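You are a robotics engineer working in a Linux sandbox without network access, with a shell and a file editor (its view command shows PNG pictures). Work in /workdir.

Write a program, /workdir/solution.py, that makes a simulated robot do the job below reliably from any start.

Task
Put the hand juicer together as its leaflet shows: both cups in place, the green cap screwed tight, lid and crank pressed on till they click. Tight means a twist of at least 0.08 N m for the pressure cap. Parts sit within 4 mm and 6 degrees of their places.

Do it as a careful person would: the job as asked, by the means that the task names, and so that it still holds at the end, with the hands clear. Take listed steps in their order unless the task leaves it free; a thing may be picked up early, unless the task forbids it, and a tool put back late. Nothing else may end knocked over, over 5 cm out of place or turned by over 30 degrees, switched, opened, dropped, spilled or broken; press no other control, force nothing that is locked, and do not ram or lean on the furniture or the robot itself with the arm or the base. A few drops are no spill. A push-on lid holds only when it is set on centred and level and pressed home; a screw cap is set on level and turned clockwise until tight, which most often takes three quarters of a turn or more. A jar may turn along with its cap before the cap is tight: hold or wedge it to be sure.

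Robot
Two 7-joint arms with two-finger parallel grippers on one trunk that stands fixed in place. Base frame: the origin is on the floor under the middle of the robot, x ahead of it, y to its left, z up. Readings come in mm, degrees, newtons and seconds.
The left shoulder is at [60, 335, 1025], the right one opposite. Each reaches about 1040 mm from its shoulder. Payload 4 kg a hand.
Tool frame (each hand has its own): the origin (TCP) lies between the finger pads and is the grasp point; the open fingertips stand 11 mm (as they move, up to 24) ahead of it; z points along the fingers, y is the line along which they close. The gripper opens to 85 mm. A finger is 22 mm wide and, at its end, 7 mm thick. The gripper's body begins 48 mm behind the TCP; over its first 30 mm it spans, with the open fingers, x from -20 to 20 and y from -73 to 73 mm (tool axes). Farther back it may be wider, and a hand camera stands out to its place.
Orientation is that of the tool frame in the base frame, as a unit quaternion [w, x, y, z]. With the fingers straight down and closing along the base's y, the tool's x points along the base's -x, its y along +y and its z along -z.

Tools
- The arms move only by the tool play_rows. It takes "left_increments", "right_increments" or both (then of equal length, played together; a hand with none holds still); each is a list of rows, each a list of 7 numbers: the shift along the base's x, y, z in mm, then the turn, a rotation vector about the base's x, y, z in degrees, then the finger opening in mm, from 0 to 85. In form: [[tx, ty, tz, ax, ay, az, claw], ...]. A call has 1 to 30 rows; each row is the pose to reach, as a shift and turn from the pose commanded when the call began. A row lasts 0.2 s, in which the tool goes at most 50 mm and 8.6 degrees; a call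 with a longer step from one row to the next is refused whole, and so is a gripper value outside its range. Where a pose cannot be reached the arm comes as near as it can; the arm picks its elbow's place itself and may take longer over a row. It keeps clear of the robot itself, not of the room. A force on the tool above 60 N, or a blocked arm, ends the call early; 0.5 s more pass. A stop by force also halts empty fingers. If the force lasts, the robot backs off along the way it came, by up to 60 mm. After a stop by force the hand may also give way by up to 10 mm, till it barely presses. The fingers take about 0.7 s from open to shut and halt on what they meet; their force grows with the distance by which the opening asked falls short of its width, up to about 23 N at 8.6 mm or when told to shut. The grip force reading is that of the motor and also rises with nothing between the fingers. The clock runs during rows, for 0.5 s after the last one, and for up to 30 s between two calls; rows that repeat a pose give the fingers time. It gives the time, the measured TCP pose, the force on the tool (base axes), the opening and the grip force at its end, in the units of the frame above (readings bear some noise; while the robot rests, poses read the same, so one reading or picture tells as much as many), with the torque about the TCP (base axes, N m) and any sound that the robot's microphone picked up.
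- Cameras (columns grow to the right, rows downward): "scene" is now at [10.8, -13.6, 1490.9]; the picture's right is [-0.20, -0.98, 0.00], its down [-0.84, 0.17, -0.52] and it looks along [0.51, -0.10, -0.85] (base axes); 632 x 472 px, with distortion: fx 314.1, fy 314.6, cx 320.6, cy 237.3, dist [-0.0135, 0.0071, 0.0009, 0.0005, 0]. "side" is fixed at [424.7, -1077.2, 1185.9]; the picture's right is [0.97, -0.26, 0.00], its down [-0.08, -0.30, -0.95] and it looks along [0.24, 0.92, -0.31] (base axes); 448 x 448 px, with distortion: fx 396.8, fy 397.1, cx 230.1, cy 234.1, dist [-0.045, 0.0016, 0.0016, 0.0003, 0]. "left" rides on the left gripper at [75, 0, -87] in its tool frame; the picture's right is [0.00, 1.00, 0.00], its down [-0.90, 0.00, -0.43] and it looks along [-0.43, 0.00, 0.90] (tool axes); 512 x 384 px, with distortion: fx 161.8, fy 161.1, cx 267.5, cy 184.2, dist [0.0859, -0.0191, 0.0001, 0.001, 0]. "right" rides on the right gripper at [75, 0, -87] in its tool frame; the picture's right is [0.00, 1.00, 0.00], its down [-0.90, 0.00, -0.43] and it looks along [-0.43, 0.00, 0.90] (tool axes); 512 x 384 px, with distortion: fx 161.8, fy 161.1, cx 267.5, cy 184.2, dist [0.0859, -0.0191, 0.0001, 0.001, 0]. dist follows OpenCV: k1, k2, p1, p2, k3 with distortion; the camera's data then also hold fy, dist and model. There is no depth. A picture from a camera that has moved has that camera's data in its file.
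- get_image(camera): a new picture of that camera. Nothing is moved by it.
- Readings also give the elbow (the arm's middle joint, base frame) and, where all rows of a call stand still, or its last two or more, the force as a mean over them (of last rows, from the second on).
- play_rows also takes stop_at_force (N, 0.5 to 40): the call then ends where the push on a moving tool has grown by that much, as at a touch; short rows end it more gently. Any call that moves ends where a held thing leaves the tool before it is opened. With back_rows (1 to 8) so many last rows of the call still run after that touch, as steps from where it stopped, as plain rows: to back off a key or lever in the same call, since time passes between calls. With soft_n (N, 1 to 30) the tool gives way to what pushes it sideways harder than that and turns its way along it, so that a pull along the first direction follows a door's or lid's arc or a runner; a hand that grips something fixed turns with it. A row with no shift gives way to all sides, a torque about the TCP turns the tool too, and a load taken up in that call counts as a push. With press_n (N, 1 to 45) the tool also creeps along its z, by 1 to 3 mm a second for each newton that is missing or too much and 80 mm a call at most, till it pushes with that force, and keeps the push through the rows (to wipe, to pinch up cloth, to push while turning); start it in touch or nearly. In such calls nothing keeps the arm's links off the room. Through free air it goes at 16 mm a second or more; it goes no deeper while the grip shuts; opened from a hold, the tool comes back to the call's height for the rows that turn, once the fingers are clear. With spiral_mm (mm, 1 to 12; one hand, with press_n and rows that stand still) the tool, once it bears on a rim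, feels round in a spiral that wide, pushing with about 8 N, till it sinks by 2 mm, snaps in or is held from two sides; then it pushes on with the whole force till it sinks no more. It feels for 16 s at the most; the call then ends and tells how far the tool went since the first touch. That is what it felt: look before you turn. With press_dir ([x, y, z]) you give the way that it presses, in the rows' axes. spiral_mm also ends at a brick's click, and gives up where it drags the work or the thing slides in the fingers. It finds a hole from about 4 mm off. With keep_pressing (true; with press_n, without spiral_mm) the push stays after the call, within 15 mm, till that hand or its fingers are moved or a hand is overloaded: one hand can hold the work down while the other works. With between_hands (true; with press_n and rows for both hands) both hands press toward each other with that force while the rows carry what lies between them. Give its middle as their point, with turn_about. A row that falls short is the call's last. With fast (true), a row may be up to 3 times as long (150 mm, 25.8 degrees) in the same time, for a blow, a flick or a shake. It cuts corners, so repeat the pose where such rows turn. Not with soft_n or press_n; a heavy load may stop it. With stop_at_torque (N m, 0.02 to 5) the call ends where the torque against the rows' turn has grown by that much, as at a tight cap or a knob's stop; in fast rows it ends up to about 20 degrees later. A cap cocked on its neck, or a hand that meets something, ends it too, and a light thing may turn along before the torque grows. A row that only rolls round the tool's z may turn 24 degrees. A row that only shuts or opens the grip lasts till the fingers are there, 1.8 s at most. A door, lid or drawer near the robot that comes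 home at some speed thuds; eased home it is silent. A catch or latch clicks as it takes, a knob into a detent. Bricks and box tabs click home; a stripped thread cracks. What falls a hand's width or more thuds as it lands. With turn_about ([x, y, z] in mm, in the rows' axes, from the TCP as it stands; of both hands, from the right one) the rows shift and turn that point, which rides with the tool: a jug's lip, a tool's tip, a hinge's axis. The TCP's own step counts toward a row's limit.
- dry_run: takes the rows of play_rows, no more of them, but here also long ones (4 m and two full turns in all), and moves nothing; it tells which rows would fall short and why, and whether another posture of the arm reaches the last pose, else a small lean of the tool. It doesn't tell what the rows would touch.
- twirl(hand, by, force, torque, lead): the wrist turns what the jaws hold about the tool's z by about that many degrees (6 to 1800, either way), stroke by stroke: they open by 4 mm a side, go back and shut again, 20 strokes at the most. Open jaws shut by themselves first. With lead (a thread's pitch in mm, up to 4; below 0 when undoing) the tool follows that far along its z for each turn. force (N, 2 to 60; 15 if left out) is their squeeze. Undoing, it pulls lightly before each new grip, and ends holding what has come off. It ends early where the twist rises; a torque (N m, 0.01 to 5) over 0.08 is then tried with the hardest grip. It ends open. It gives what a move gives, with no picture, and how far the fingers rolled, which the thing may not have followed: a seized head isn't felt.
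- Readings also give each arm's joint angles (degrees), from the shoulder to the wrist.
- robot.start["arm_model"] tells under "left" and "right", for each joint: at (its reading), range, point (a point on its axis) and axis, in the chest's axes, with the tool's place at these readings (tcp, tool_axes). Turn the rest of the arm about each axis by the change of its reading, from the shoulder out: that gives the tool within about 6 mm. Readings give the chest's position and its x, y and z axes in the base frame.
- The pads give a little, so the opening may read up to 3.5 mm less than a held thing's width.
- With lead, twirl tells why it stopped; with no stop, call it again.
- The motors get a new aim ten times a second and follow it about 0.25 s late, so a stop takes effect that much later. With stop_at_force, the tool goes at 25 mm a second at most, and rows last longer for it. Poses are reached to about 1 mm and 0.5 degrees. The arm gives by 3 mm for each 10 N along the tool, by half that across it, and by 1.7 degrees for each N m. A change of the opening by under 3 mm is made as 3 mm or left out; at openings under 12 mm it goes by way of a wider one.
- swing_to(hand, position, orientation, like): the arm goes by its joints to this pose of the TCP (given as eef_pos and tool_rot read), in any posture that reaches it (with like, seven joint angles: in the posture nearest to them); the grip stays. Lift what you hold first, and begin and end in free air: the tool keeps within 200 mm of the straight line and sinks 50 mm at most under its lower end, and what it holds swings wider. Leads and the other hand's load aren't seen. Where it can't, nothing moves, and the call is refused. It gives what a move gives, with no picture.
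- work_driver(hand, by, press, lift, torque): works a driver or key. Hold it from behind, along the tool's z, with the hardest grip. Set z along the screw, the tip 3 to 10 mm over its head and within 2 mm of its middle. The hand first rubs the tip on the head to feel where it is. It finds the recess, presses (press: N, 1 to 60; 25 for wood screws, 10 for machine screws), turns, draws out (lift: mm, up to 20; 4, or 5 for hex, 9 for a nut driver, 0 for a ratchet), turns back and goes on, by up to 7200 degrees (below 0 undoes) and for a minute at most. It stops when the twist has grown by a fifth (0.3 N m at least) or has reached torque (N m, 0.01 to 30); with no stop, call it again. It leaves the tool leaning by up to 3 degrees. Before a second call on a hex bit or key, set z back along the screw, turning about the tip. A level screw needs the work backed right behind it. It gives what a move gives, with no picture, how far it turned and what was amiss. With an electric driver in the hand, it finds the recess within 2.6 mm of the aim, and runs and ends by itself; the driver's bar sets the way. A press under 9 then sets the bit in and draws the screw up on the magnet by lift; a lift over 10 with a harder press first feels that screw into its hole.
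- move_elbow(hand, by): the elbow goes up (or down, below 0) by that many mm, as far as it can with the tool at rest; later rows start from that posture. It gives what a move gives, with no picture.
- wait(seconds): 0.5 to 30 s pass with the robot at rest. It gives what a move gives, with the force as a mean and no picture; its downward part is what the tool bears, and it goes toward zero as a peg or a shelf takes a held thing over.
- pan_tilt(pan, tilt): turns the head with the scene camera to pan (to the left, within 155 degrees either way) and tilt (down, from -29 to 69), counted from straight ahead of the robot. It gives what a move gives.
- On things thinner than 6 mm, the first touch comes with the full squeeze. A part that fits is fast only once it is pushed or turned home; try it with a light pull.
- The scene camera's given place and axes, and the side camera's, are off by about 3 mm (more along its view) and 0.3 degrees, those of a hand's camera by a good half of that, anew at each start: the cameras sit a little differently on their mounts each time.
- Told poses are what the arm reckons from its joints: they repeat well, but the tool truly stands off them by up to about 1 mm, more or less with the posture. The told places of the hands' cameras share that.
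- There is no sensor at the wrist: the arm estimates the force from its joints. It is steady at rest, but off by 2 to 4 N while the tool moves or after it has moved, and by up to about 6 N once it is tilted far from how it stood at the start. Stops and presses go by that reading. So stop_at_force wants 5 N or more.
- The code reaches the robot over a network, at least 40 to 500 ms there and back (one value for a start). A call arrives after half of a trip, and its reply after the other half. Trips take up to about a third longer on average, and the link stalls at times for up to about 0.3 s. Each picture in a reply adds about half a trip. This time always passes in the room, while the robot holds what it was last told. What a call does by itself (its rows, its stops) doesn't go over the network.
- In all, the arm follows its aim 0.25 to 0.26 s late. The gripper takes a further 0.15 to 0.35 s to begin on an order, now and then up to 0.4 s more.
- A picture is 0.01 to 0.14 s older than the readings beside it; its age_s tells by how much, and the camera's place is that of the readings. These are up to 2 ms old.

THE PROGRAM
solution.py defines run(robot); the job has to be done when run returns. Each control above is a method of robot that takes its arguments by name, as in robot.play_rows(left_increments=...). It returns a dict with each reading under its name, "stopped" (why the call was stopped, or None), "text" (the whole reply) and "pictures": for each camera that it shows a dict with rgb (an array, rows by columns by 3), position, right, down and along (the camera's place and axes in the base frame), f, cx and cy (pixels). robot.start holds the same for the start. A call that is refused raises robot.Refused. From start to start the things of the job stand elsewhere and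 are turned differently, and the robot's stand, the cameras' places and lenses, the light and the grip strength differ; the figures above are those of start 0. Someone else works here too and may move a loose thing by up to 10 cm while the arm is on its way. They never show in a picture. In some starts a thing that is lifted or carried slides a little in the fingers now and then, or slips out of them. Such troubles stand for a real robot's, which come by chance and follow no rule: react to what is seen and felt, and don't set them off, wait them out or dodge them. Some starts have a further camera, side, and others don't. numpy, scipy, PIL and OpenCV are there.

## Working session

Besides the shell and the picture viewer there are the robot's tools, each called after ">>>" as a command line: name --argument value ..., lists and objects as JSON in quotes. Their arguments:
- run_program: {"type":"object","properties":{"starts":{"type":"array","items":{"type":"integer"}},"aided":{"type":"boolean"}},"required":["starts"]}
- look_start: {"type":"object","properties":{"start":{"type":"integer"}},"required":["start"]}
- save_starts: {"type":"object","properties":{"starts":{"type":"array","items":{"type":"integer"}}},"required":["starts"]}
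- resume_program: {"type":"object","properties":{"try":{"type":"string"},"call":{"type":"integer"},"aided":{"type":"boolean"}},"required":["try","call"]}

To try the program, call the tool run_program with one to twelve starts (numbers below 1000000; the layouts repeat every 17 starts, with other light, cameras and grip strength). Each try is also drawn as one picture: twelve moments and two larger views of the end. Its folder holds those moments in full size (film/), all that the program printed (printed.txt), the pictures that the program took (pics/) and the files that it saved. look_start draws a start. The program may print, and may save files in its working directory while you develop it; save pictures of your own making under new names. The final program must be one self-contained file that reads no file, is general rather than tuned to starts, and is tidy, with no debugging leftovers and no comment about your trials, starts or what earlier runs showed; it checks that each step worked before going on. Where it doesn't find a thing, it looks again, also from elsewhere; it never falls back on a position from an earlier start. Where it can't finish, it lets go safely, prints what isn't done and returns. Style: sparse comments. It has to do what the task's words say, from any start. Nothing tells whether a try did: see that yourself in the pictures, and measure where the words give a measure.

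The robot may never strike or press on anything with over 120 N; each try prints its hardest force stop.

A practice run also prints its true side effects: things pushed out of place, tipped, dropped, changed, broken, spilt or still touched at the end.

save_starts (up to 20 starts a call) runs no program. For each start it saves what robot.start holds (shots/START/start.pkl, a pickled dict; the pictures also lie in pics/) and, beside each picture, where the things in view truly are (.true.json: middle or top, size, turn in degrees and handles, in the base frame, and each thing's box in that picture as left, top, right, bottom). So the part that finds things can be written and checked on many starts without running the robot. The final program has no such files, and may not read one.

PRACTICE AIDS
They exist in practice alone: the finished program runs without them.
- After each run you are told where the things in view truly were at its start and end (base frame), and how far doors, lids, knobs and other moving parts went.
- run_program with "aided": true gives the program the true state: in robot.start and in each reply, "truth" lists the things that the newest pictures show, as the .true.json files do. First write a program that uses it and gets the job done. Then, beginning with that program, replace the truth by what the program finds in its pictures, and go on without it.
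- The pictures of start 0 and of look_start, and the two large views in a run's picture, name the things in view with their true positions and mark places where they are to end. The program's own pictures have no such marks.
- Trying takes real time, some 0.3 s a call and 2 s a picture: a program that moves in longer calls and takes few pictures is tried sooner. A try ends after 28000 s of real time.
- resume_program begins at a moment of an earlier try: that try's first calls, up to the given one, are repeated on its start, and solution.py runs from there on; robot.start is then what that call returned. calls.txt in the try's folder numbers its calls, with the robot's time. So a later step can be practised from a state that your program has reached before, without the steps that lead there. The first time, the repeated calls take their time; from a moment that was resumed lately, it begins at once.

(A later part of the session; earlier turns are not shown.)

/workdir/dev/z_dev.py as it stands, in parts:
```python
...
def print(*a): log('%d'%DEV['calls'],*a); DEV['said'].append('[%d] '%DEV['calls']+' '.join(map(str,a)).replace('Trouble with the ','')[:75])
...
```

>>> run_program --starts '[380,381,382,383,384,385,386,387,388,389]'

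```text
start 380: the program ran to its end; ended at 833 s after 512 calls; force stops 0; side effects: none; picture: runs/058_start380/film.png
truly, at the start (base frame, mm): juicer stand middle [514.0, 95.0, 804.0], turned -88.0 degrees; juice cup middle [472.0, -116.0, 784.0], turned 4.0 degrees; juicer bowl middle [451.0, 479.0, 792.0], turned 57.0 degrees; seal ring middle [320.0, 208.0, 754.0], turned -156.0 degrees; auger middle [344.0, -25.0, 823.0], turned 147.0 degrees; strainer middle [659.0, -141.0, 788.0], turned -77.0 degrees; pulp cup middle [649.0, 330.0, 784.0], turned -73.0 degrees; pusher middle [376.0, -271.0, 773.0], turned -78.0 degrees; juicer lid middle [487.0, -310.0, 779.0], turned -83.0 degrees; crank middle [356.0, 272.0, 765.0], turned 41.0 degrees; pressure cap middle [531.0, 282.0, 761.0], turned -10.0 degrees; juicer board middle [495.0, 95.0, 748.0], turned -88.0 degrees
truly, at the end (base frame, mm): juicer stand middle [514.0, 95.0, 804.0], turned -88.0 degrees; juice cup middle [519.0, -23.0, 790.0], turned 126.0 degrees; juicer bowl middle [524.0, 97.0, 872.0], turned -88.0 degrees; seal ring middle [514.0, 97.0, 841.0], turned 166.0 degrees; auger middle [514.0, 97.0, 921.0], turned -78.0 degrees; strainer middle [514.0, 97.0, 882.0], turned 0.0 degrees; pulp cup middle [510.0, 214.0, 790.0], turned -56.0 degrees; pusher middle [549.0, 97.0, 947.0], turned 146.0 degrees; juicer lid middle [514.0, 97.0, 927.0], turned -90.0 degrees; crank middle [481.0, 95.0, 995.0], turned -87.0 degrees; pressure cap middle [511.0, 201.0, 865.0], turned -54.0 degrees; kitchen cloth middle [537.0, -661.0, 763.0], its own corners [[506.0, -757.0, 746.0], [579.0, -729.0, 741.0], [549.0, -581.0, 741.0], [430.0, -632.0, 741.0]], 24% lying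 open
Trouble with the seal: the right arm cannot get there.
Trouble with the lid: it slipped out of the fingers.

start 381: the program ran to its end; ended at 1008 s after 551 calls; force stops 0; side effects: none; picture: runs/058_start381/film.png
truly, at the start (base frame, mm): juicer stand middle [569.0, -112.0, 804.0], turned -88.0 degrees; juice cup middle [407.0, -256.0, 784.0], turned -63.0 degrees; juicer bowl middle [552.0, 279.0, 792.0], turned -62.0 degrees; seal ring middle [388.0, -24.0, 756.0], turned 69.0 degrees; auger middle [401.0, -424.0, 823.0], turned 137.0 degrees; strainer middle [702.0, -376.0, 788.0], turned -113.0 degrees; pulp cup middle [421.0, 83.0, 784.0], turned -88.0 degrees; pusher middle [463.0, -507.0, 773.0], turned 160.0 degrees; juicer lid middle [553.0, -381.0, 779.0], turned -2.0 degrees; crank middle [362.0, 67.0, 757.0], turned -170.0 degrees; pressure cap middle [709.0, -132.0, 761.0], turned 116.0 degrees; juicer board middle [549.0, -113.0, 748.0], turned -88.0 degrees
truly, at the end (base frame, mm): juicer stand middle [569.0, -112.0, 804.0], turned -88.0 degrees; juice cup middle [574.0, -229.0, 790.0], turned -76.0 degrees; juicer bowl middle [579.0, -110.0, 872.0], turned -88.0 degrees; seal ring middle [569.0, -111.0, 841.0], turned 89.0 degrees; auger middle [570.0, -110.0, 921.0], turned 154.0 degrees; strainer middle [569.0, -111.0, 882.0], turned 174.0 degrees; pulp cup middle [565.0, 6.0, 790.0], turned 5.0 degrees; pusher middle [604.0, -108.0, 949.0], turned -62.0 degrees; juicer lid middle [569.0, -110.0, 928.0], turned -86.0 degrees; crank middle [537.0, -111.0, 995.0], turned -88.0 degrees; pressure cap middle [566.0, -7.0, 865.0], turned 85.0 degrees
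Trouble with the cap: it is no longer where it was.

start 382: the program ran to its end; ended at 888 s after 548 calls; force stops 0; side effects: none; picture: runs/058_start382/film.png
truly, at the start (base frame, mm): juicer stand middle [572.0, 29.0, 804.0], turned -86.0 degrees; juice cup middle [342.0, -253.0, 767.0], turned -86.0 degrees; juicer bowl middle [465.0, 365.0, 792.0], turned 16.0 degrees; seal ring middle [425.0, 130.0, 756.0], turned -86.0 degrees; auger middle [447.0, -369.0, 823.0], turned 123.0 degrees; strainer middle [660.0, -186.0, 788.0], turned -86.0 degrees; pulp cup middle [420.0, 220.0, 784.0], turned -86.0 degrees; pusher middle [693.0, 93.0, 773.0], turned 169.0 degrees; juicer lid middle [642.0, -352.0, 779.0], turned 151.0 degrees; crank middle [409.0, -50.0, 764.0], turned 127.0 degrees; pressure cap middle [607.0, 242.0, 761.0], turned -10.0 degrees; juicer board middle [552.0, 28.0, 748.0], turned -86.0 degrees
truly, at the end (base frame, mm): juicer stand middle [572.0, 29.0, 804.0], turned -86.0 degrees; juice cup middle [579.0, -90.0, 790.0], turned 67.0 degrees; juicer bowl middle [582.0, 30.0, 872.0], turned -86.0 degrees; seal ring middle [572.0, 29.0, 841.0], turned -67.0 degrees; auger middle [573.0, 30.0, 921.0], turned 111.0 degrees; strainer middle [572.0, 30.0, 882.0], turned 53.0 degrees; pulp cup middle [565.0, 147.0, 790.0], turned -9.0 degrees; pusher middle [608.0, 31.0, 947.0], turned 158.0 degrees; juicer lid middle [572.0, 30.0, 927.0], turned -87.0 degrees; crank middle [540.0, 29.0, 995.0], turned -88.0 degrees; pressure cap middle [566.0, 133.0, 865.0], turned 10.0 degrees; kitchen cloth middle [588.0, -661.0, 763.0], its own corners [[556.0, -757.0, 746.0], [629.0, -729.0, 741.0], [599.0, -580.0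, 741.0], [480.0, -632.0, 741.0]], 24% lying open

start 383: the program ran to its end; ended at 831 s after 516 calls; force stops 0; side effects: none; picture: runs/058_start383/film.png
truly, at the start (base frame, mm): juicer stand middle [588.0, -52.0, 804.0], turned -90.0 degrees; juice cup middle [485.0, -260.0, 784.0], turned 165.0 degrees; juicer bowl middle [589.0, 324.0, 792.0], turned -89.0 degrees; seal ring middle [447.0, 94.0, 756.0], turned -26.0 degrees; auger middle [505.0, -385.0, 823.0], turned 139.0 degrees; strainer middle [664.0, -272.0, 788.0], turned -90.0 degrees; pulp cup middle [428.0, 230.0, 784.0], turned 58.0 degrees; pusher middle [747.0, -182.0, 761.0], turned 111.0 degrees; juicer lid middle [662.0, -416.0, 779.0], turned 143.0 degrees; crank middle [448.0, -46.0, 773.0], turned 0.0 degrees; pressure cap middle [478.0, 315.0, 761.0], turned 62.0 degrees; juicer board middle [568.0, -52.0, 748.0], turned -90.0 degrees
truly, at the end (base frame, mm): juicer stand middle [588.0, -52.0, 804.0], turned -90.0 degrees; juice cup middle [587.0, -170.0, 790.0], turned 146.0 degrees; juicer bowl middle [598.0, -52.0, 872.0], turned -89.0 degrees; seal ring middle [588.0, -52.0, 841.0], turned 131.0 degrees; auger middle [588.0, -52.0, 921.0], turned -88.0 degrees; strainer middle [588.0, -53.0, 882.0], turned -76.0 degrees; pulp cup middle [587.0, 66.0, 790.0], turned 133.0 degrees; pusher middle [623.0, -52.0, 947.0], turned 147.0 degrees; juicer lid middle [588.0, -52.0, 927.0], turned -89.0 degrees; crank middle [555.0, -53.0, 995.0], turned -88.0 degrees; pressure cap middle [586.0, 52.0, 865.0], turned 77.0 degrees; kitchen cloth middle [638.0, -761.0, 763.0], its own corners [[606.0, -857.0, 746.0], [680.0, -829.0, 741.0], [649.0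, -680.0, 741.0], [530.0, -732.0, 741.0]], 24% lying open
Trouble with the juice cup: it slid in the fingers.

start 384: the program ran to its end; ended at 1180 s after 589 calls; force stops 0; side effects: none; picture: runs/058_start384/film.png
truly, at the start (base frame, mm): juicer stand middle [564.0, -19.0, 804.0], turned -90.0 degrees; juice cup middle [425.0, -219.0, 784.0], turned -90.0 degrees; juicer bowl middle [579.0, 374.0, 792.0], turned 78.0 degrees; seal ring middle [366.0, 103.0, 752.0], turned -108.0 degrees; auger middle [417.0, -390.0, 823.0], turned -36.0 degrees; strainer middle [707.0, -289.0, 788.0], turned -7.0 degrees; pulp cup middle [389.0, 190.0, 784.0], turned 114.0 degrees; pusher middle [540.0, -215.0, 773.0], turned -81.0 degrees; juicer lid middle [591.0, -440.0, 777.0], turned -90.0 degrees; crank middle [358.0, -13.0, 758.0], turned -165.0 degrees; pressure cap middle [686.0, 42.0, 761.0], turned 110.0 degrees; juicer board middle [544.0, -19.0, 748.0], turned -90.0 degrees
truly, at the end (base frame, mm): juicer stand middle [564.0, -18.0, 804.0], turned -90.0 degrees; juice cup middle [565.0, -137.0, 790.0], turned 46.0 degrees; juicer bowl middle [573.0, -18.0, 872.0], turned -90.0 degrees; seal ring middle [563.0, -18.0, 841.0], turned -34.0 degrees; auger middle [562.0, -18.0, 921.0], turned 98.0 degrees; strainer middle [562.0, -18.0, 882.0], turned 83.0 degrees; pulp cup middle [563.0, 100.0, 790.0], turned 165.0 degrees; pusher middle [598.0, -18.0, 947.0], turned -142.0 degrees; juicer lid middle [563.0, -18.0, 927.0], turned -90.0 degrees; crank middle [529.0, -18.0, 995.0], turned -90.0 degrees; pressure cap middle [562.0, 86.0, 865.0], turned 174.0 degrees; kitchen cloth middle [588.0, -761.0, 763.0], its own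 corners [[556.0, -857.0, 746.0], [630.0, -829.0, 741.0], [599.0, -680.0, 741.0], [480.0, -732.0, 741.0]], 24% lying open

start 385: the program ran to its end; ended at 1158 s after 616 calls; force stops 0; side effects: none; picture: runs/058_start385/film.png
truly, at the start (base frame, mm): juicer stand middle [516.0, -15.0, 804.0], turned -87.0 degrees; juice cup middle [513.0, -232.0, 784.0], turned -41.0 degrees; juicer bowl middle [507.0, 354.0, 792.0], turned 31.0 degrees; seal ring middle [366.0, 105.0, 756.0], turned 43.0 degrees; auger middle [446.0, -331.0, 823.0], turned 109.0 degrees; strainer middle [733.0, 67.0, 775.0], turned 89.0 degrees; pulp cup middle [364.0, 177.0, 784.0], turned -87.0 degrees; pusher middle [411.0, -200.0, 773.0], turned 89.0 degrees; juicer lid middle [573.0, -361.0, 779.0], turned -85.0 degrees; crank middle [353.0, -21.0, 765.0], turned -152.0 degrees; pressure cap middle [435.0, 168.0, 761.0], turned 76.0 degrees; juicer board middle [496.0, -16.0, 748.0], turned -87.0 degrees; juicer leaflet middle [851.0, -337.0, 873.0], turned -91.0 degrees
truly, at the end (base frame, mm): juicer stand middle [516.0, -15.0, 804.0], turned -87.0 degrees; juice cup middle [523.0, -132.0, 790.0], turned 97.0 degrees; juicer bowl middle [526.0, -13.0, 872.0], turned -87.0 degrees; seal ring middle [517.0, -14.0, 841.0], turned 171.0 degrees; auger middle [517.0, -13.0, 921.0], turned 128.0 degrees; strainer middle [516.0, -14.0, 882.0], turned 131.0 degrees; pulp cup middle [508.0, 105.0, 790.0], turned 7.0 degrees; pusher middle [551.0, -11.0, 947.0], turned 108.0 degrees; juicer lid middle [516.0, -13.0, 927.0], turned -86.0 degrees; crank middle [484.0, -16.0, 995.0], turned -85.0 degrees; pressure cap middle [511.0, 90.0, 865.0],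 turned 111.0 degrees; kitchen cloth middle [538.0, -761.0, 763.0], its own corners [[506.0, -857.0, 746.0], [580.0, -829.0, 741.0], [549.0, -680.0, 741.0], [430.0, -732.0, 741.0]], 24% lying open
Trouble with the seal: the right arm cannot get there.

start 386: the program ran to its end; ended at 1085 s after 660 calls; force stops 0; side effects: none; picture: runs/058_start386/film.png
truly, at the start (base frame, mm): juicer stand middle [681.0, -8.0, 804.0], turned -90.0 degrees; juice cup middle [519.0, -185.0, 784.0], turned -67.0 degrees; juicer bowl middle [690.0, 390.0, 792.0], turned -72.0 degrees; seal ring middle [498.0, 126.0, 756.0], turned -3.0 degrees; auger middle [510.0, -300.0, 823.0], turned -148.0 degrees; strainer middle [670.0, -229.0, 788.0], turned 81.0 degrees; pulp cup middle [540.0, 191.0, 784.0], turned -90.0 degrees; pusher middle [668.0, 196.0, 773.0], turned -76.0 degrees; juicer lid middle [692.0, -387.0, 779.0], turned -43.0 degrees; crank middle [479.0, -76.0, 759.0], turned -161.0 degrees; pressure cap middle [803.0, -38.0, 761.0], turned -14.0 degrees; juicer board middle [661.0, -8.0, 748.0], turned -90.0 degrees
truly, at the end (base frame, mm): juicer stand middle [681.0, -8.0, 804.0], turned -90.0 degrees; juice cup middle [681.0, -126.0, 790.0], turned -82.0 degrees; juicer bowl middle [691.0, -7.0, 872.0], turned -89.0 degrees; seal ring middle [681.0, -8.0, 841.0], turned 98.0 degrees; auger middle [681.0, -7.0, 921.0], turned 167.0 degrees; strainer middle [681.0, -7.0, 882.0], turned -178.0 degrees; pulp cup middle [680.0, 110.0, 790.0], turned -39.0 degrees; pusher middle [717.0, -6.0, 949.0], turned 3.0 degrees; juicer lid middle [681.0, -7.0, 928.0], turned -88.0 degrees; crank middle [648.0, -9.0, 995.0], turned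 -86.0 degrees; pressure cap middle [680.0, 97.0, 865.0], turned 33.0 degrees; kitchen cloth middle [688.0, -711.0, 763.0], its own corners [[656.0, -807.0, 746.0], [730.0, -779.0, 741.0], [699.0, -630.0, 741.0], [580.0, -682.0, 741.0]], 24% lying open
Trouble with the strainer: it slipped out of the fingers.

start 387: the program ran to its end; ended at 997 s after 580 calls; force stops 0; side effects: none; picture: runs/058_start387/film.png
truly, at the start (base frame, mm): juicer stand middle [665.0, -21.0, 804.0], turned 92.0 degrees; juice cup middle [432.0, -235.0, 784.0], turned 108.0 degrees; juicer bowl middle [536.0, 362.0, 792.0], turned -162.0 degrees; seal ring middle [416.0, 113.0, 756.0], turned -89.0 degrees; auger middle [515.0, -58.0, 823.0], turned -49.0 degrees; strainer middle [629.0, -290.0, 788.0], turned -3.0 degrees; pulp cup middle [582.0, 203.0, 784.0], turned -46.0 degrees; pusher middle [377.0, 183.0, 773.0], turned 48.0 degrees; juicer lid middle [563.0, -435.0, 775.0], turned -3.0 degrees; crank middle [518.0, -174.0, 765.0], turned -57.0 degrees; pressure cap middle [505.0, 228.0, 761.0], turned -96.0 degrees; juicer board middle [537.0, 5.0, 748.0], turned -89.0 degrees
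truly, at the end (base frame, mm): juicer stand middle [665.0, -21.0, 804.0], turned 92.0 degrees; juice cup middle [661.0, 97.0, 790.0], turned 96.0 degrees; juicer bowl middle [655.0, -20.0, 872.0], turned 92.0 degrees; seal ring middle [665.0, -20.0, 841.0], turned 28.0 degrees; auger middle [665.0, -20.0, 921.0], turned 30.0 degrees; strainer middle [665.0, -19.0, 882.0], turned 119.0 degrees; pulp cup middle [670.0, -137.0, 790.0], turned -30.0 degrees; pusher middle [630.0, -21.0, 947.0], turned 170.0 degrees; juicer lid middle [665.0, -20.0, 927.0], turned 92.0 degrees; crank middle [698.0, -19.0, 995.0], turned 91.0 degrees; pressure cap middle [670.0, -124.0, 865.0], turned 117.0 degrees; kitchen cloth middle [588.0, -761.0, 763.0], its own corners [[556.0, -857.0, 746.0], [630.0, -829.0, 741.0], [599.0, -680.0, 741.0], [480.0, -732.0, 741.0]], 24% lying open
Trouble with the lid: it slipped out of the fingers.
Trouble with the crank: it slipped out of the fingers.

start 388: the program ran to its end; ended at 1162 s after 654 calls; force stops 0; side effects: none; picture: runs/058_start388/film.png
truly, at the start (base frame, mm): juicer stand middle [619.0, 19.0, 804.0], turned -87.0 degrees; juice cup middle [494.0, -175.0, 784.0], turned 10.0 degrees; juicer bowl middle [527.0, 362.0, 792.0], turned -156.0 degrees; seal ring middle [576.0, -183.0, 756.0], turned 11.0 degrees; auger middle [477.0, -331.0, 823.0], turned -176.0 degrees; strainer middle [732.0, -237.0, 788.0], turned 75.0 degrees; pulp cup middle [817.0, 229.0, 767.0], turned -83.0 degrees; pusher middle [485.0, 110.0, 773.0], turned 76.0 degrees; juicer lid middle [634.0, -389.0, 779.0], turned 99.0 degrees; crank middle [460.0, 55.0, 763.0], turned -162.0 degrees; pressure cap middle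 [783.0, 66.0, 755.0], turned -77.0 degrees; juicer board middle [599.0, 18.0, 748.0], turned -87.0 degrees
truly, at the end (base frame, mm): juicer stand middle [619.0, 19.0, 804.0], turned -87.0 degrees; juice cup middle [625.0, -99.0, 790.0], turned -2.0 degrees; juicer bowl middle [628.0, 18.0, 872.0], turned -86.0 degrees; seal ring middle [618.0, 17.0, 841.0], turned -75.0 degrees; auger middle [618.0, 17.0, 921.0], turned 158.0 degrees; strainer middle [618.0, 17.0, 882.0], turned 154.0 degrees; pulp cup middle [612.0, 136.0, 790.0], turned -122.0 degrees; pusher middle [653.0, 20.0, 947.0], turned -161.0 degrees; juicer lid middle [618.0, 17.0, 927.0], turned -86.0 degrees; crank middle [585.0, 14.0, 995.0], turned -85.0 degrees; pressure cap middle [611.0, 121.0, 865.0], turned -32.0 degrees; kitchen cloth middle [637.0, -761.0, 763.0], its own corners [[606.0, -857.0, 746.0], [679.0, -829.0, 741.0], [649.0, -681.0, 741.0], [530.0, -732.0, 741.0]], 24% lying open

start 389: the program ran to its end; ended at 1469 s after 695 calls; force stops 0; side effects: none; picture: runs/058_start389/film.png
truly, at the start (base frame, mm): juicer stand middle [549.0, 12.0, 804.0], turned -89.0 degrees; juice cup middle [498.0, -201.0, 784.0], turned 102.0 degrees; juicer bowl middle [479.0, 340.0, 792.0], turned -165.0 degrees; seal ring middle [505.0, 200.0, 756.0], turned 94.0 degrees; auger middle [399.0, -191.0, 823.0], turned 118.0 degrees; strainer middle [660.0, -306.0, 788.0], turned -89.0 degrees; pulp cup middle [400.0, -3.0, 784.0], turned 15.0 degrees; pusher middle [401.0, -80.0, 773.0], turned -98.0 degrees; juicer lid middle [504.0, -342.0, 779.0], turned 144.0 degrees; crank middle [677.0, 3.0, 765.0], turned 146.0 degrees; pressure cap middle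 [380.0, 171.0, 761.0], turned 88.0 degrees; juicer board middle [529.0, 11.0, 748.0], turned -89.0 degrees
truly, at the end (base frame, mm): juicer stand middle [549.0, 12.0, 804.0], turned -89.0 degrees; juice cup middle [551.0, -106.0, 790.0], turned -122.0 degrees; juicer bowl middle [558.0, 12.0, 872.0], turned -89.0 degrees; seal ring middle [548.0, 11.0, 841.0], turned 52.0 degrees; auger middle [548.0, 11.0, 921.0], turned 119.0 degrees; strainer middle [548.0, 11.0, 882.0], turned 47.0 degrees; pulp cup middle [546.0, 130.0, 790.0], turned -44.0 degrees; pusher middle [583.0, 12.0, 947.0], turned 40.0 degrees; juicer lid middle [548.0, 11.0, 927.0], turned -87.0 degrees; crank middle [515.0, 11.0, 995.0], turned -89.0 degrees; pressure cap middle [546.0, 115.0, 865.0], turned 0.0 degrees; kitchen cloth middle [588.0, -661.0, 763.0], its own corners [[556.0, -757.0, 746.0], [629.0, -729.0, 741.0], [599.0, -580.0, 741.0], [480.0, -632.0, 741.0]], 24% lying open
```

>>> run_program --starts '[390,391,392,393,394,395,396]'

```text
start 390: the program ran to its end; ended at 1030 s after 554 calls; force stops 0; side effects: none; picture: runs/059_start390/film.png
truly, at the start (base frame, mm): juicer stand middle [611.0, 114.0, 804.0], turned -89.0 degrees; juice cup middle [462.0, -47.0, 784.0], turned 61.0 degrees; juicer bowl middle [549.0, 506.0, 792.0], turned -139.0 degrees; seal ring middle [463.0, 180.0, 756.0], turned 65.0 degrees; auger middle [552.0, -104.0, 823.0], turned 15.0 degrees; strainer middle [738.0, -138.0, 788.0], turned -132.0 degrees; pulp cup middle [440.0, 313.0, 784.0], turned -16.0 degrees; pusher middle [470.0, -251.0, 773.0], turned 36.0 degrees; juicer lid middle [615.0, -318.0, 776.0], turned -175.0 degrees; crank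 middle [549.0, 310.0, 765.0], turned -142.0 degrees; pressure cap middle [733.0, 315.0, 761.0], turned 154.0 degrees; juicer board middle [591.0, 114.0, 748.0], turned -89.0 degrees
truly, at the end (base frame, mm): juicer stand middle [611.0, 114.0, 804.0], turned -89.0 degrees; juice cup middle [612.0, -4.0, 790.0], turned 151.0 degrees; juicer bowl middle [620.0, 113.0, 872.0], turned -89.0 degrees; seal ring middle [611.0, 113.0, 841.0], turned 80.0 degrees; auger middle [610.0, 113.0, 921.0], turned 30.0 degrees; strainer middle [610.0, 113.0, 882.0], turned -41.0 degrees; pulp cup middle [609.0, 231.0, 790.0], turned 44.0 degrees; pusher middle [645.0, 111.0, 949.0], turned 139.0 degrees; juicer lid middle [610.0, 113.0, 928.0], turned -91.0 degrees; crank middle [577.0, 112.0, 995.0], turned -89.0 degrees; pressure cap middle [609.0, 217.0, 865.0], turned 154.0 degrees; kitchen cloth middle [638.0, -661.0, 763.0], its own corners [[606.0, -757.0, 746.0], [679.0, -729.0, 741.0], [649.0, -580.0, 741.0], [530.0, -632.0, 741.0]], 24% lying open

start 391: the program ran to its end; ended at 891 s after 600 calls; force stops 0; side effects: none; picture: runs/059_start391/film.png
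truly, at the start (base frame, mm): juicer stand middle [650.0, -94.0, 804.0], turned -91.0 degrees; juice cup middle [547.0, -334.0, 784.0], turned -165.0 degrees; juicer bowl middle [745.0, 275.0, 792.0], turned -17.0 degrees; seal ring middle [512.0, -7.0, 756.0], turned -4.0 degrees; auger middle [486.0, -423.0, 823.0], turned -156.0 degrees; strainer middle [825.0, -375.0, 781.0], turned 2.0 degrees; pulp cup middle [487.0, 117.0, 784.0], turned -12.0 degrees; pusher middle [477.0, -260.0, 773.0], turned 78.0 degrees; juicer lid middle [649.0, -479.0, 779.0], turned -80.0 degrees; crank middle [483.0, -103.0, 764.0], turned 121.0 degrees; pressure cap middle [796.0, 55.0, 761.0], turned 175.0 degrees; juicer board middle [630.0, -94.0, 748.0], turned -91.0 degrees
truly, at the end (base frame, mm): juicer stand middle [650.0, -94.0, 804.0], turned -91.0 degrees; juice cup middle [646.0, -212.0, 790.0], turned -166.0 degrees; juicer bowl middle [660.0, -95.0, 872.0], turned -91.0 degrees; seal ring middle [651.0, -95.0, 841.0], turned -94.0 degrees; auger middle [650.0, -95.0, 921.0], turned -51.0 degrees; strainer middle [650.0, -95.0, 882.0], turned 121.0 degrees; pulp cup middle [654.0, 24.0, 790.0], turned 61.0 degrees; pusher middle [685.0, -96.0, 947.0], turned -29.0 degrees; juicer lid middle [650.0, -95.0, 927.0], turned -92.0 degrees; crank middle [617.0, -95.0, 995.0], turned -91.0 degrees; pressure cap middle [653.0, 9.0, 865.0], turned 99.0 degrees
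Trouble with the bowl: it slipped out of the fingers.

start 392: the program ran to its end; ended at 943 s after 594 calls; force stops 0; side effects: none; picture: runs/059_start392/film.png
truly, at the start (base frame, mm): juicer stand middle [660.0, -59.0, 804.0], turned -94.0 degrees; juice cup middle [768.0, -346.0, 784.0], turned 63.0 degrees; juicer bowl middle [617.0, 344.0, 792.0], turned -84.0 degrees; seal ring middle [679.0, 152.0, 756.0], turned 122.0 degrees; auger middle [488.0, -138.0, 823.0], turned -75.0 degrees; strainer middle [830.0, -258.0, 775.0], turned 50.0 degrees; pulp cup middle [518.0, 117.0, 784.0], turned 90.0 degrees; pusher middle [579.0, -264.0, 773.0], turned -136.0 degrees; juicer lid middle [580.0, -385.0, 779.0], turned 107.0 degrees; crank middle [489.0, -42.0, 764.0], turned 18.0 degrees; pressure cap middle [799.0, 53.0, 761.0], turned 60.0 degrees; juicer board middle [640.0, -57.0, 748.0], turned -94.0 degrees
truly, at the end (base frame, mm): juicer stand middle [660.0, -59.0, 804.0], turned -94.0 degrees; juice cup middle [653.0, -176.0, 790.0], turned 151.0 degrees; juicer bowl middle [669.0, -59.0, 872.0], turned -93.0 degrees; seal ring middle [659.0, -59.0, 841.0], turned -153.0 degrees; auger middle [659.0, -58.0, 921.0], turned -5.0 degrees; strainer middle [659.0, -58.0, 882.0], turned -154.0 degrees; pulp cup middle [668.0, 60.0, 790.0], turned 161.0 degrees; pusher middle [694.0, -60.0, 949.0], turned 144.0 degrees; juicer lid middle [659.0, -58.0, 928.0], turned -94.0 degrees; crank middle [626.0, -56.0, 995.0], turned -94.0 degrees; pressure cap middle [665.0, 45.0, 865.0], turned -19.0 degrees

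start 393: the program ran to its end; ended at 990 s after 563 calls; force stops 0; side effects: none; picture: runs/059_start393/film.png
truly, at the start (base frame, mm): juicer stand middle [617.0, -75.0, 804.0], turned -91.0 degrees; juice cup middle [570.0, -409.0, 784.0], turned -82.0 degrees; juicer bowl middle [517.0, 289.0, 792.0], turned -94.0 degrees; seal ring middle [470.0, 104.0, 756.0], turned -142.0 degrees; auger middle [431.0, -403.0, 823.0], turned 48.0 degrees; strainer middle [687.0, -297.0, 788.0], turned -91.0 degrees; pulp cup middle [474.0, -110.0, 784.0], turned -90.0 degrees; pusher middle [738.0, -117.0, 773.0], turned 102.0 degrees; juicer lid middle [702.0, -438.0, 779.0], turned -96.0 degrees; crank middle [631.0, 111.0, 765.0], turned 48.0 degrees; pressure cap middle [755.0, 171.0, 761.0], turned -122.0 degrees; juicer board middle [597.0, -74.0, 748.0], turned -91.0 degrees
truly, at the end (base frame, mm): juicer stand middle [617.0, -75.0, 804.0], turned -91.0 degrees; juice cup middle [613.0, -193.0, 790.0], turned -69.0 degrees; juicer bowl middle [626.0, -76.0, 872.0], turned -91.0 degrees; seal ring middle [616.0, -75.0, 841.0], turned -146.0 degrees; auger middle [616.0, -75.0, 921.0], turned -179.0 degrees; strainer middle [615.0, -76.0, 882.0], turned -4.0 degrees; pulp cup middle [620.0, 43.0, 790.0], turned 13.0 degrees; pusher middle [651.0, -76.0, 947.0], turned 175.0 degrees; juicer lid middle [616.0, -75.0, 927.0], turned -92.0 degrees; crank middle [583.0, -76.0, 995.0], turned -90.0 degrees; pressure cap middle [618.0, 29.0, 865.0], turned 164.0 degrees; kitchen cloth middle [638.0, -711.0, 763.0], its own corners [[606.0, -807.0, 746.0], [680.0, -779.0, 741.0], [649.0, -630.0, 741.0], [530.0, -682.0, 741.0]], 24%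 lying open

start 394: the program ran to its end; ended at 1015 s after 642 calls; force stops 0; side effects: none; picture: runs/059_start394/film.png
truly, at the start (base frame, mm): juicer stand middle [494.0, -13.0, 804.0], turned -90.0 degrees; juice cup middle [708.0, -153.0, 767.0], turned 105.0 degrees; juicer bowl middle [498.0, 339.0, 792.0], turned -170.0 degrees; seal ring middle [665.0, -77.0, 744.0], turned 115.0 degrees; auger middle [492.0, -234.0, 823.0], turned 161.0 degrees; strainer middle [707.0, -286.0, 775.0], turned -109.0 degrees; pulp cup middle [313.0, 196.0, 784.0], turned -157.0 degrees; pusher middle [353.0, -72.0, 773.0], turned 121.0 degrees; juicer lid middle [430.0, -432.0, 778.0], turned -132.0 degrees; crank middle [349.0, 60.0, 765.0], turned -64.0 degrees; pressure cap middle [661.0, 158.0, 755.0], turned -93.0 degrees; juicer board middle [474.0, -13.0, 748.0], turned -90.0 degrees
truly, at the end (base frame, mm): juicer stand middle [494.0, -13.0, 804.0], turned -90.0 degrees; juice cup middle [494.0, -129.0, 790.0], turned 73.0 degrees; juicer bowl middle [503.0, -13.0, 872.0], turned -90.0 degrees; seal ring middle [493.0, -13.0, 841.0], turned 129.0 degrees; auger middle [493.0, -13.0, 921.0], turned 175.0 degrees; strainer middle [492.0, -13.0, 882.0], turned -173.0 degrees; pulp cup middle [494.0, 104.0, 790.0], turned 128.0 degrees; pusher middle [527.0, -14.0, 949.0], turned -179.0 degrees; juicer lid middle [493.0, -14.0, 928.0], turned -89.0 degrees; crank middle [460.0, -12.0, 995.0], turned -91.0 degrees; pressure cap middle [493.0, 91.0, 865.0], turned 78.0 degrees; kitchen cloth middle [538.0, -761.0, 763.0], its own corners [[506.0, -857.0, 746.0], [580.0, -829.0, 741.0], [549.0, -680.0, 741.0], [430.0, -732.0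, 741.0]], 24% lying open

start 395: the program ran to its end; ended at 986 s after 604 calls; force stops 0; side effects: none; picture: runs/059_start395/film.png
truly, at the start (base frame, mm): juicer stand middle [509.0, 94.0, 804.0], turned -91.0 degrees; juice cup middle [330.0, -91.0, 784.0], turned 81.0 degrees; juicer bowl middle [556.0, 502.0, 792.0], turned 3.0 degrees; seal ring middle [377.0, -5.0, 756.0], turned -1.0 degrees; auger middle [412.0, -158.0, 823.0], turned 8.0 degrees; strainer middle [704.0, -171.0, 775.0], turned 57.0 degrees; pulp cup middle [426.0, 302.0, 784.0], turned -107.0 degrees; pusher middle [651.0, 144.0, 773.0], turned -59.0 degrees; juicer lid middle [536.0, -277.0, 779.0], turned 162.0 degrees; crank middle [660.0, 47.0, 758.0], turned -21.0 degrees; pressure cap middle [563.0, 361.0, 761.0], turned -47.0 degrees; juicer board middle [489.0, 94.0, 748.0], turned -91.0 degrees
truly, at the end (base frame, mm): juicer stand middle [509.0, 94.0, 804.0], turned -91.0 degrees; juice cup middle [506.0, -24.0, 790.0], turned -10.0 degrees; juicer bowl middle [519.0, 94.0, 872.0], turned -92.0 degrees; seal ring middle [509.0, 94.0, 841.0], turned 133.0 degrees; auger middle [509.0, 94.0, 921.0], turned 127.0 degrees; strainer middle [509.0, 95.0, 882.0], turned -121.0 degrees; pulp cup middle [511.0, 212.0, 790.0], turned -93.0 degrees; pusher middle [544.0, 95.0, 949.0], turned 15.0 degrees; juicer lid middle [508.0, 95.0, 928.0], turned -91.0 degrees; crank middle [476.0, 94.0, 995.0], turned -90.0 degrees; pressure cap middle [511.0, 199.0, 865.0], turned 141.0 degrees; kitchen cloth middle [537.0, -661.0, 763.0], its own corners [[506.0, -757.0, 746.0], [579.0, -729.0, 741.0], [549.0, -581.0, 741.0], [430.0, -632.0, 741.0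]], 24% lying open
Trouble with the pulp cup: it is no longer where it was.

start 396: the program ran to its end; ended at 1014 s after 537 calls; force stops 0; side effects: none; picture: runs/059_start396/film.png
truly, at the start (base frame, mm): juicer stand middle [644.0, -48.0, 804.0], turned -90.0 degrees; juice cup middle [610.0, -263.0, 784.0], turned -141.0 degrees; juicer bowl middle [639.0, 285.0, 792.0], turned 6.0 degrees; seal ring middle [474.0, 68.0, 756.0], turned 147.0 degrees; auger middle [500.0, -297.0, 823.0], turned -70.0 degrees; strainer middle [757.0, -287.0, 788.0], turned 6.0 degrees; pulp cup middle [503.0, 151.0, 784.0], turned -90.0 degrees; pusher middle [501.0, -198.0, 773.0], turned -94.0 degrees; juicer lid middle [627.0, -386.0, 779.0], turned -90.0 degrees; crank middle [499.0, -47.0, 765.0], turned 131.0 degrees; pressure cap middle [631.0, 168.0, 761.0], turned 122.0 degrees; juicer board middle [624.0, -48.0, 748.0], turned -90.0 degrees
truly, at the end (base frame, mm): juicer stand middle [644.0, -48.0, 804.0], turned -90.0 degrees; juice cup middle [645.0, -166.0, 790.0], turned -141.0 degrees; juicer bowl middle [654.0, -49.0, 872.0], turned -89.0 degrees; seal ring middle [645.0, -48.0, 841.0], turned -1.0 degrees; auger middle [644.0, -49.0, 921.0], turned 21.0 degrees; strainer middle [644.0, -48.0, 882.0], turned 23.0 degrees; pulp cup middle [643.0, 71.0, 790.0], turned -15.0 degrees; pusher middle [680.0, -49.0, 947.0], turned 161.0 degrees; juicer lid middle [644.0, -49.0, 927.0], turned -90.0 degrees; crank middle [611.0, -50.0, 995.0], turned -89.0 degrees; pressure cap middle [643.0, 55.0, 865.0], turned 138.0 degrees
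```

```bash
cd /workdir; cmp solution.py final_v4.py && echo same; cat runs/05[89]_*/printed.txt | sort | uniq -c
```

```text
same
      1 Trouble with the bowl: it slipped out of the fingers.
      1 Trouble with the cap: it is no longer where it was.
      1 Trouble with the crank: it slipped out of the fingers.
      1 Trouble with the juice cup: it slid in the fingers.
      2 Trouble with the lid: it slipped out of the fingers.
      1 Trouble with the pulp cup: it is no longer where it was.
      2 Trouble with the seal: the right arm cannot get there.
      1 Trouble with the strainer: it slipped out of the fingers.
```

```bash
cd /workdir/dev; cat > t.py <<'EOF'
import numpy as np, cv2, glob
# stand x y yaw | juice, bowl(+yaw), seal, auger, strainer, pulp, pusher, lid(+yaw), crank(+yaw), cap
D='''380 514 95 -88 519 -23 524 97 -88 514 97 514 97 514 97 510 214 549 97 514 97 -90 481 95 -87 511 201
381 569 -112 -88 574 -229 579 -110 -88 569 -111 570 -110 569 -111 565 6 604 -108 569 -110 -86 537 -111 -88 566 -7
382 572 29 -86 579 -90 582 30 -86 572 29 573 30 572 30 565 147 608 31 572 30 -87 540 29 -88 566 133
383 588 -52 -90 587 -170 598 -52 -89 588 -52 588 -52 588 -53 587 66 623 -52 588 -52 -89 555 -53 -88 586 52
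384 564 -18 -90 565 -137 573 -18 -90 563 -18 562 -18 562 -18 563 100 598 -18 563 -18 -90 529 -18 -90 562 86
385 516 -15 -87 523 -132 526 -13 -87 517 -14 517 -13 516 -14 508 105 551 -11 516 -13 -86 484 -16 -85 511 90
386 681 -8 -90 681 -126 691 -7 -89 681 -8 681 -7 681 -7 680 110 717 -6 681 -7 -88 648 -9 -86 680 97
387 665 -21 92 661 97 655 -20 92 665 -20 665 -20 665 -19 670 -137 630 -21 665 -20 92 698 -19 91 670 -124
388 619 19 -87 625 -99 628 18 -86 618 17 618 17 618 17 612 136 653 20 618 17 -86 585 14 -85 611 121
389 549 12 -89 551 -106 558 12 -89 548 11 548 11 548 11 546 130 583 12 548 11 -87 515 11 -89 546 115
390 611 114 -89 612 -4 620 113 -89 611 113 610 113 610 113 609 231 645 111 610 113 -91 577 112 -89 609 217
391 650 -94 -91 646 -212 660 -95 -91 651 -95 650 -95 650 -95 654 24 685 -96 650 -95 -92 617 -95 -91 653 9
392 660 -59 -94 653 -176 669 -59 -93 659 -59 659 -58 659 -58 668 60 694 -60 659 -58 -94 626 -56 -94 665 45
393 617 -75 -91 613 -193 626 -76 -91 616 -75 616 -75 615 -76 620 43 651 -76 616 -75 -92 583 -76 -90 618 29
394 494 -13 -90 494 -129 503 -13 -90 493 -13 493 -13 492 -13 494 104 527 -14 493 -14 -89 460 -12 -91 493 91
395 509 94 -91 506 -24 519 94 -92 509 94 509 94 509 95 511 212 544 95 508 95 -91 476 94 -90 511 199
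396 644 -48 -90 645 -166 654 -49 -89 645 -48 644 -49 644 -48 643 71 680 -49 644 -49 -90 611 -50 -89 643 55'''
N=[('juice',118,0,0),('bowl',0,10,1),('seal',0,0,0),('auger',0,0,0),('strainer',0,0,0),('pulp',-118,0,0),('pusher',0,35,0),('lid',0,0,1),('crank',0,-33,1),('cap',-104,0,0)]
for l in D.split('\n'):
    v=list(map(float,l.split())); s,(x,y,a),v=v[0],v[1:4],v[4:]; c,n=np.cos(np.radians(a)),np.sin(np.radians(a)); E=[];Y=[]
    for name,px,py,k in N:
        E.append((round(np.hypot(v[0]-x-c*px+n*py,v[1]-y-n*px-c*py),1),name)); 
        if k: Y.append((abs(v[2]-a),name))
        v=v[2+k:]
    print(int(s),'worst mm',max(E),'worst deg',max(Y))
ims=[cv2.imread(f)[600:1000,160:480] for f in sorted(glob.glob('/workdir/runs/05[89]_*/film.png'))[-10:]]
ims=[cv2.resize(cv2.imread(sorted(glob.glob(d+'/film/*'))[-1]),(316,236)) if 0 else i[60:300] for d,i in zip(sorted(glob.glob('/workdir/runs/05[89]_*'))[-10:],ims)]
print(sorted(glob.glob('/workdir/runs/059_start396/film/*')))
cv2.imwrite('/workdir/pics/s.png',np.vstack([np.hstack(ims[:5]),np.hstack(ims[5:])]))
EOF
python3 t.py
```

```text
380 worst mm (np.float64(2.2), 'cap') worst deg (2.0, 'lid')
381 worst mm (np.float64(2.8), 'pusher') worst deg (2.0, 'lid')
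382 worst mm (np.float64(2.5), 'crank') worst deg (2.0, 'crank')
383 worst mm (np.float64(2.0), 'cap') worst deg (2.0, 'crank')
384 worst mm (np.float64(2.0), 'strainer') worst deg (0.0, 'lid')
385 worst mm (np.float64(2.8), 'pulp') worst deg (2.0, 'crank')
386 worst mm (np.float64(2.2), 'pusher') worst deg (4.0, 'crank')
387 worst mm (np.float64(2.1), 'pulp') worst deg (1.0, 'crank')
388 worst mm (np.float64(3.4), 'crank') worst deg (2.0, 'crank')
389 worst mm (np.float64(1.5), 'cap') worst deg (2.0, 'lid')
390 worst mm (np.float64(3.7), 'pusher') worst deg (2.0, 'lid')
391 worst mm (np.float64(1.9), 'pulp') worst deg (1.0, 'lid')
392 worst mm (np.float64(2.3), 'cap') worst deg (1.0, 'bowl')
393 worst mm (np.float64(2.2), 'strainer') worst deg (1.0, 'lid')
394 worst mm (np.float64(2.2), 'pusher') worst deg (1.0, 'lid')
395 worst mm (np.float64(1.6), 'pusher') worst deg (1.0, 'crank')
396 worst mm (np.float64(2.0), 'crank') worst deg (1.0, 'crank')
['/workdir/runs/059_start396/film/00_0s.png', '/workdir/runs/059_start396/film/01_36s.png', '/workdir/runs/059_start396/film/02_92s.png', '/workdir/runs/059_start396/film/03_135s.png', '/workdir/runs/059_start396/film/04_194s.png', '/workdir/runs/059_start396/film/05_245s.png', '/workdir/runs/059_start396/film/06_344s.png', '/workdir/runs/059_start396/film/07_426s.png', '/workdir/runs/059_start396/film/08_587s.png', '/workdir/runs/059_start396/film/09_807s.png', '/workdir/runs/059_start396/film/10_897s.png', '/workdir/runs/059_start396/film/11_1014s.png']
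```

View /workdir/pics/s.png

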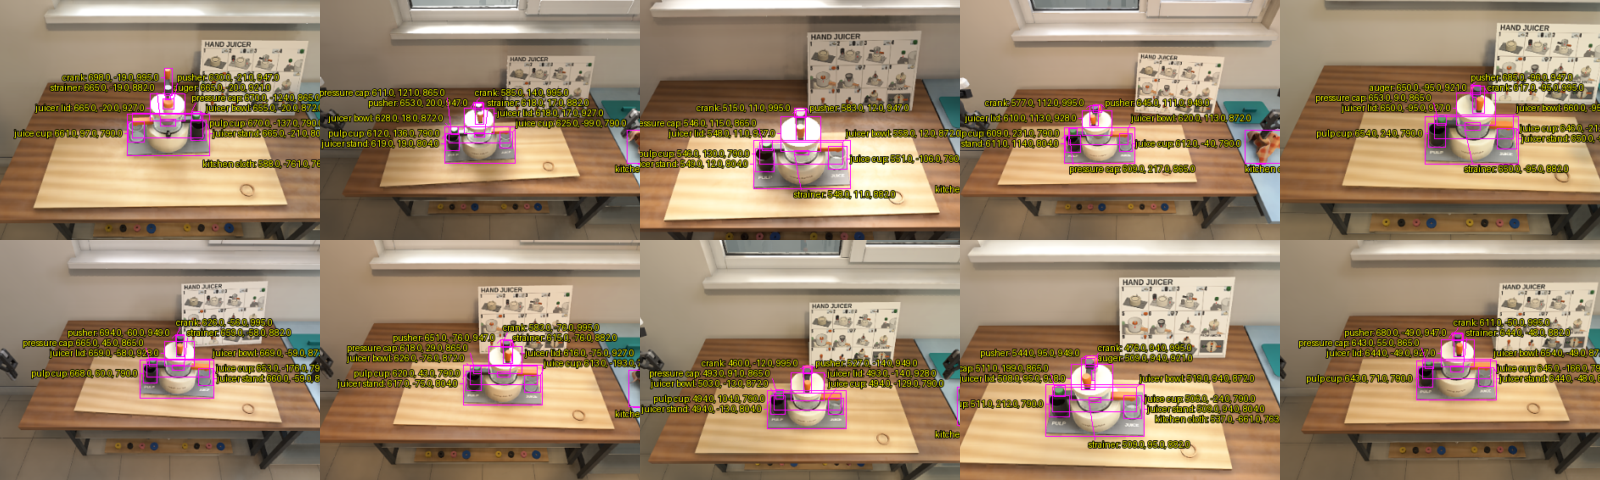

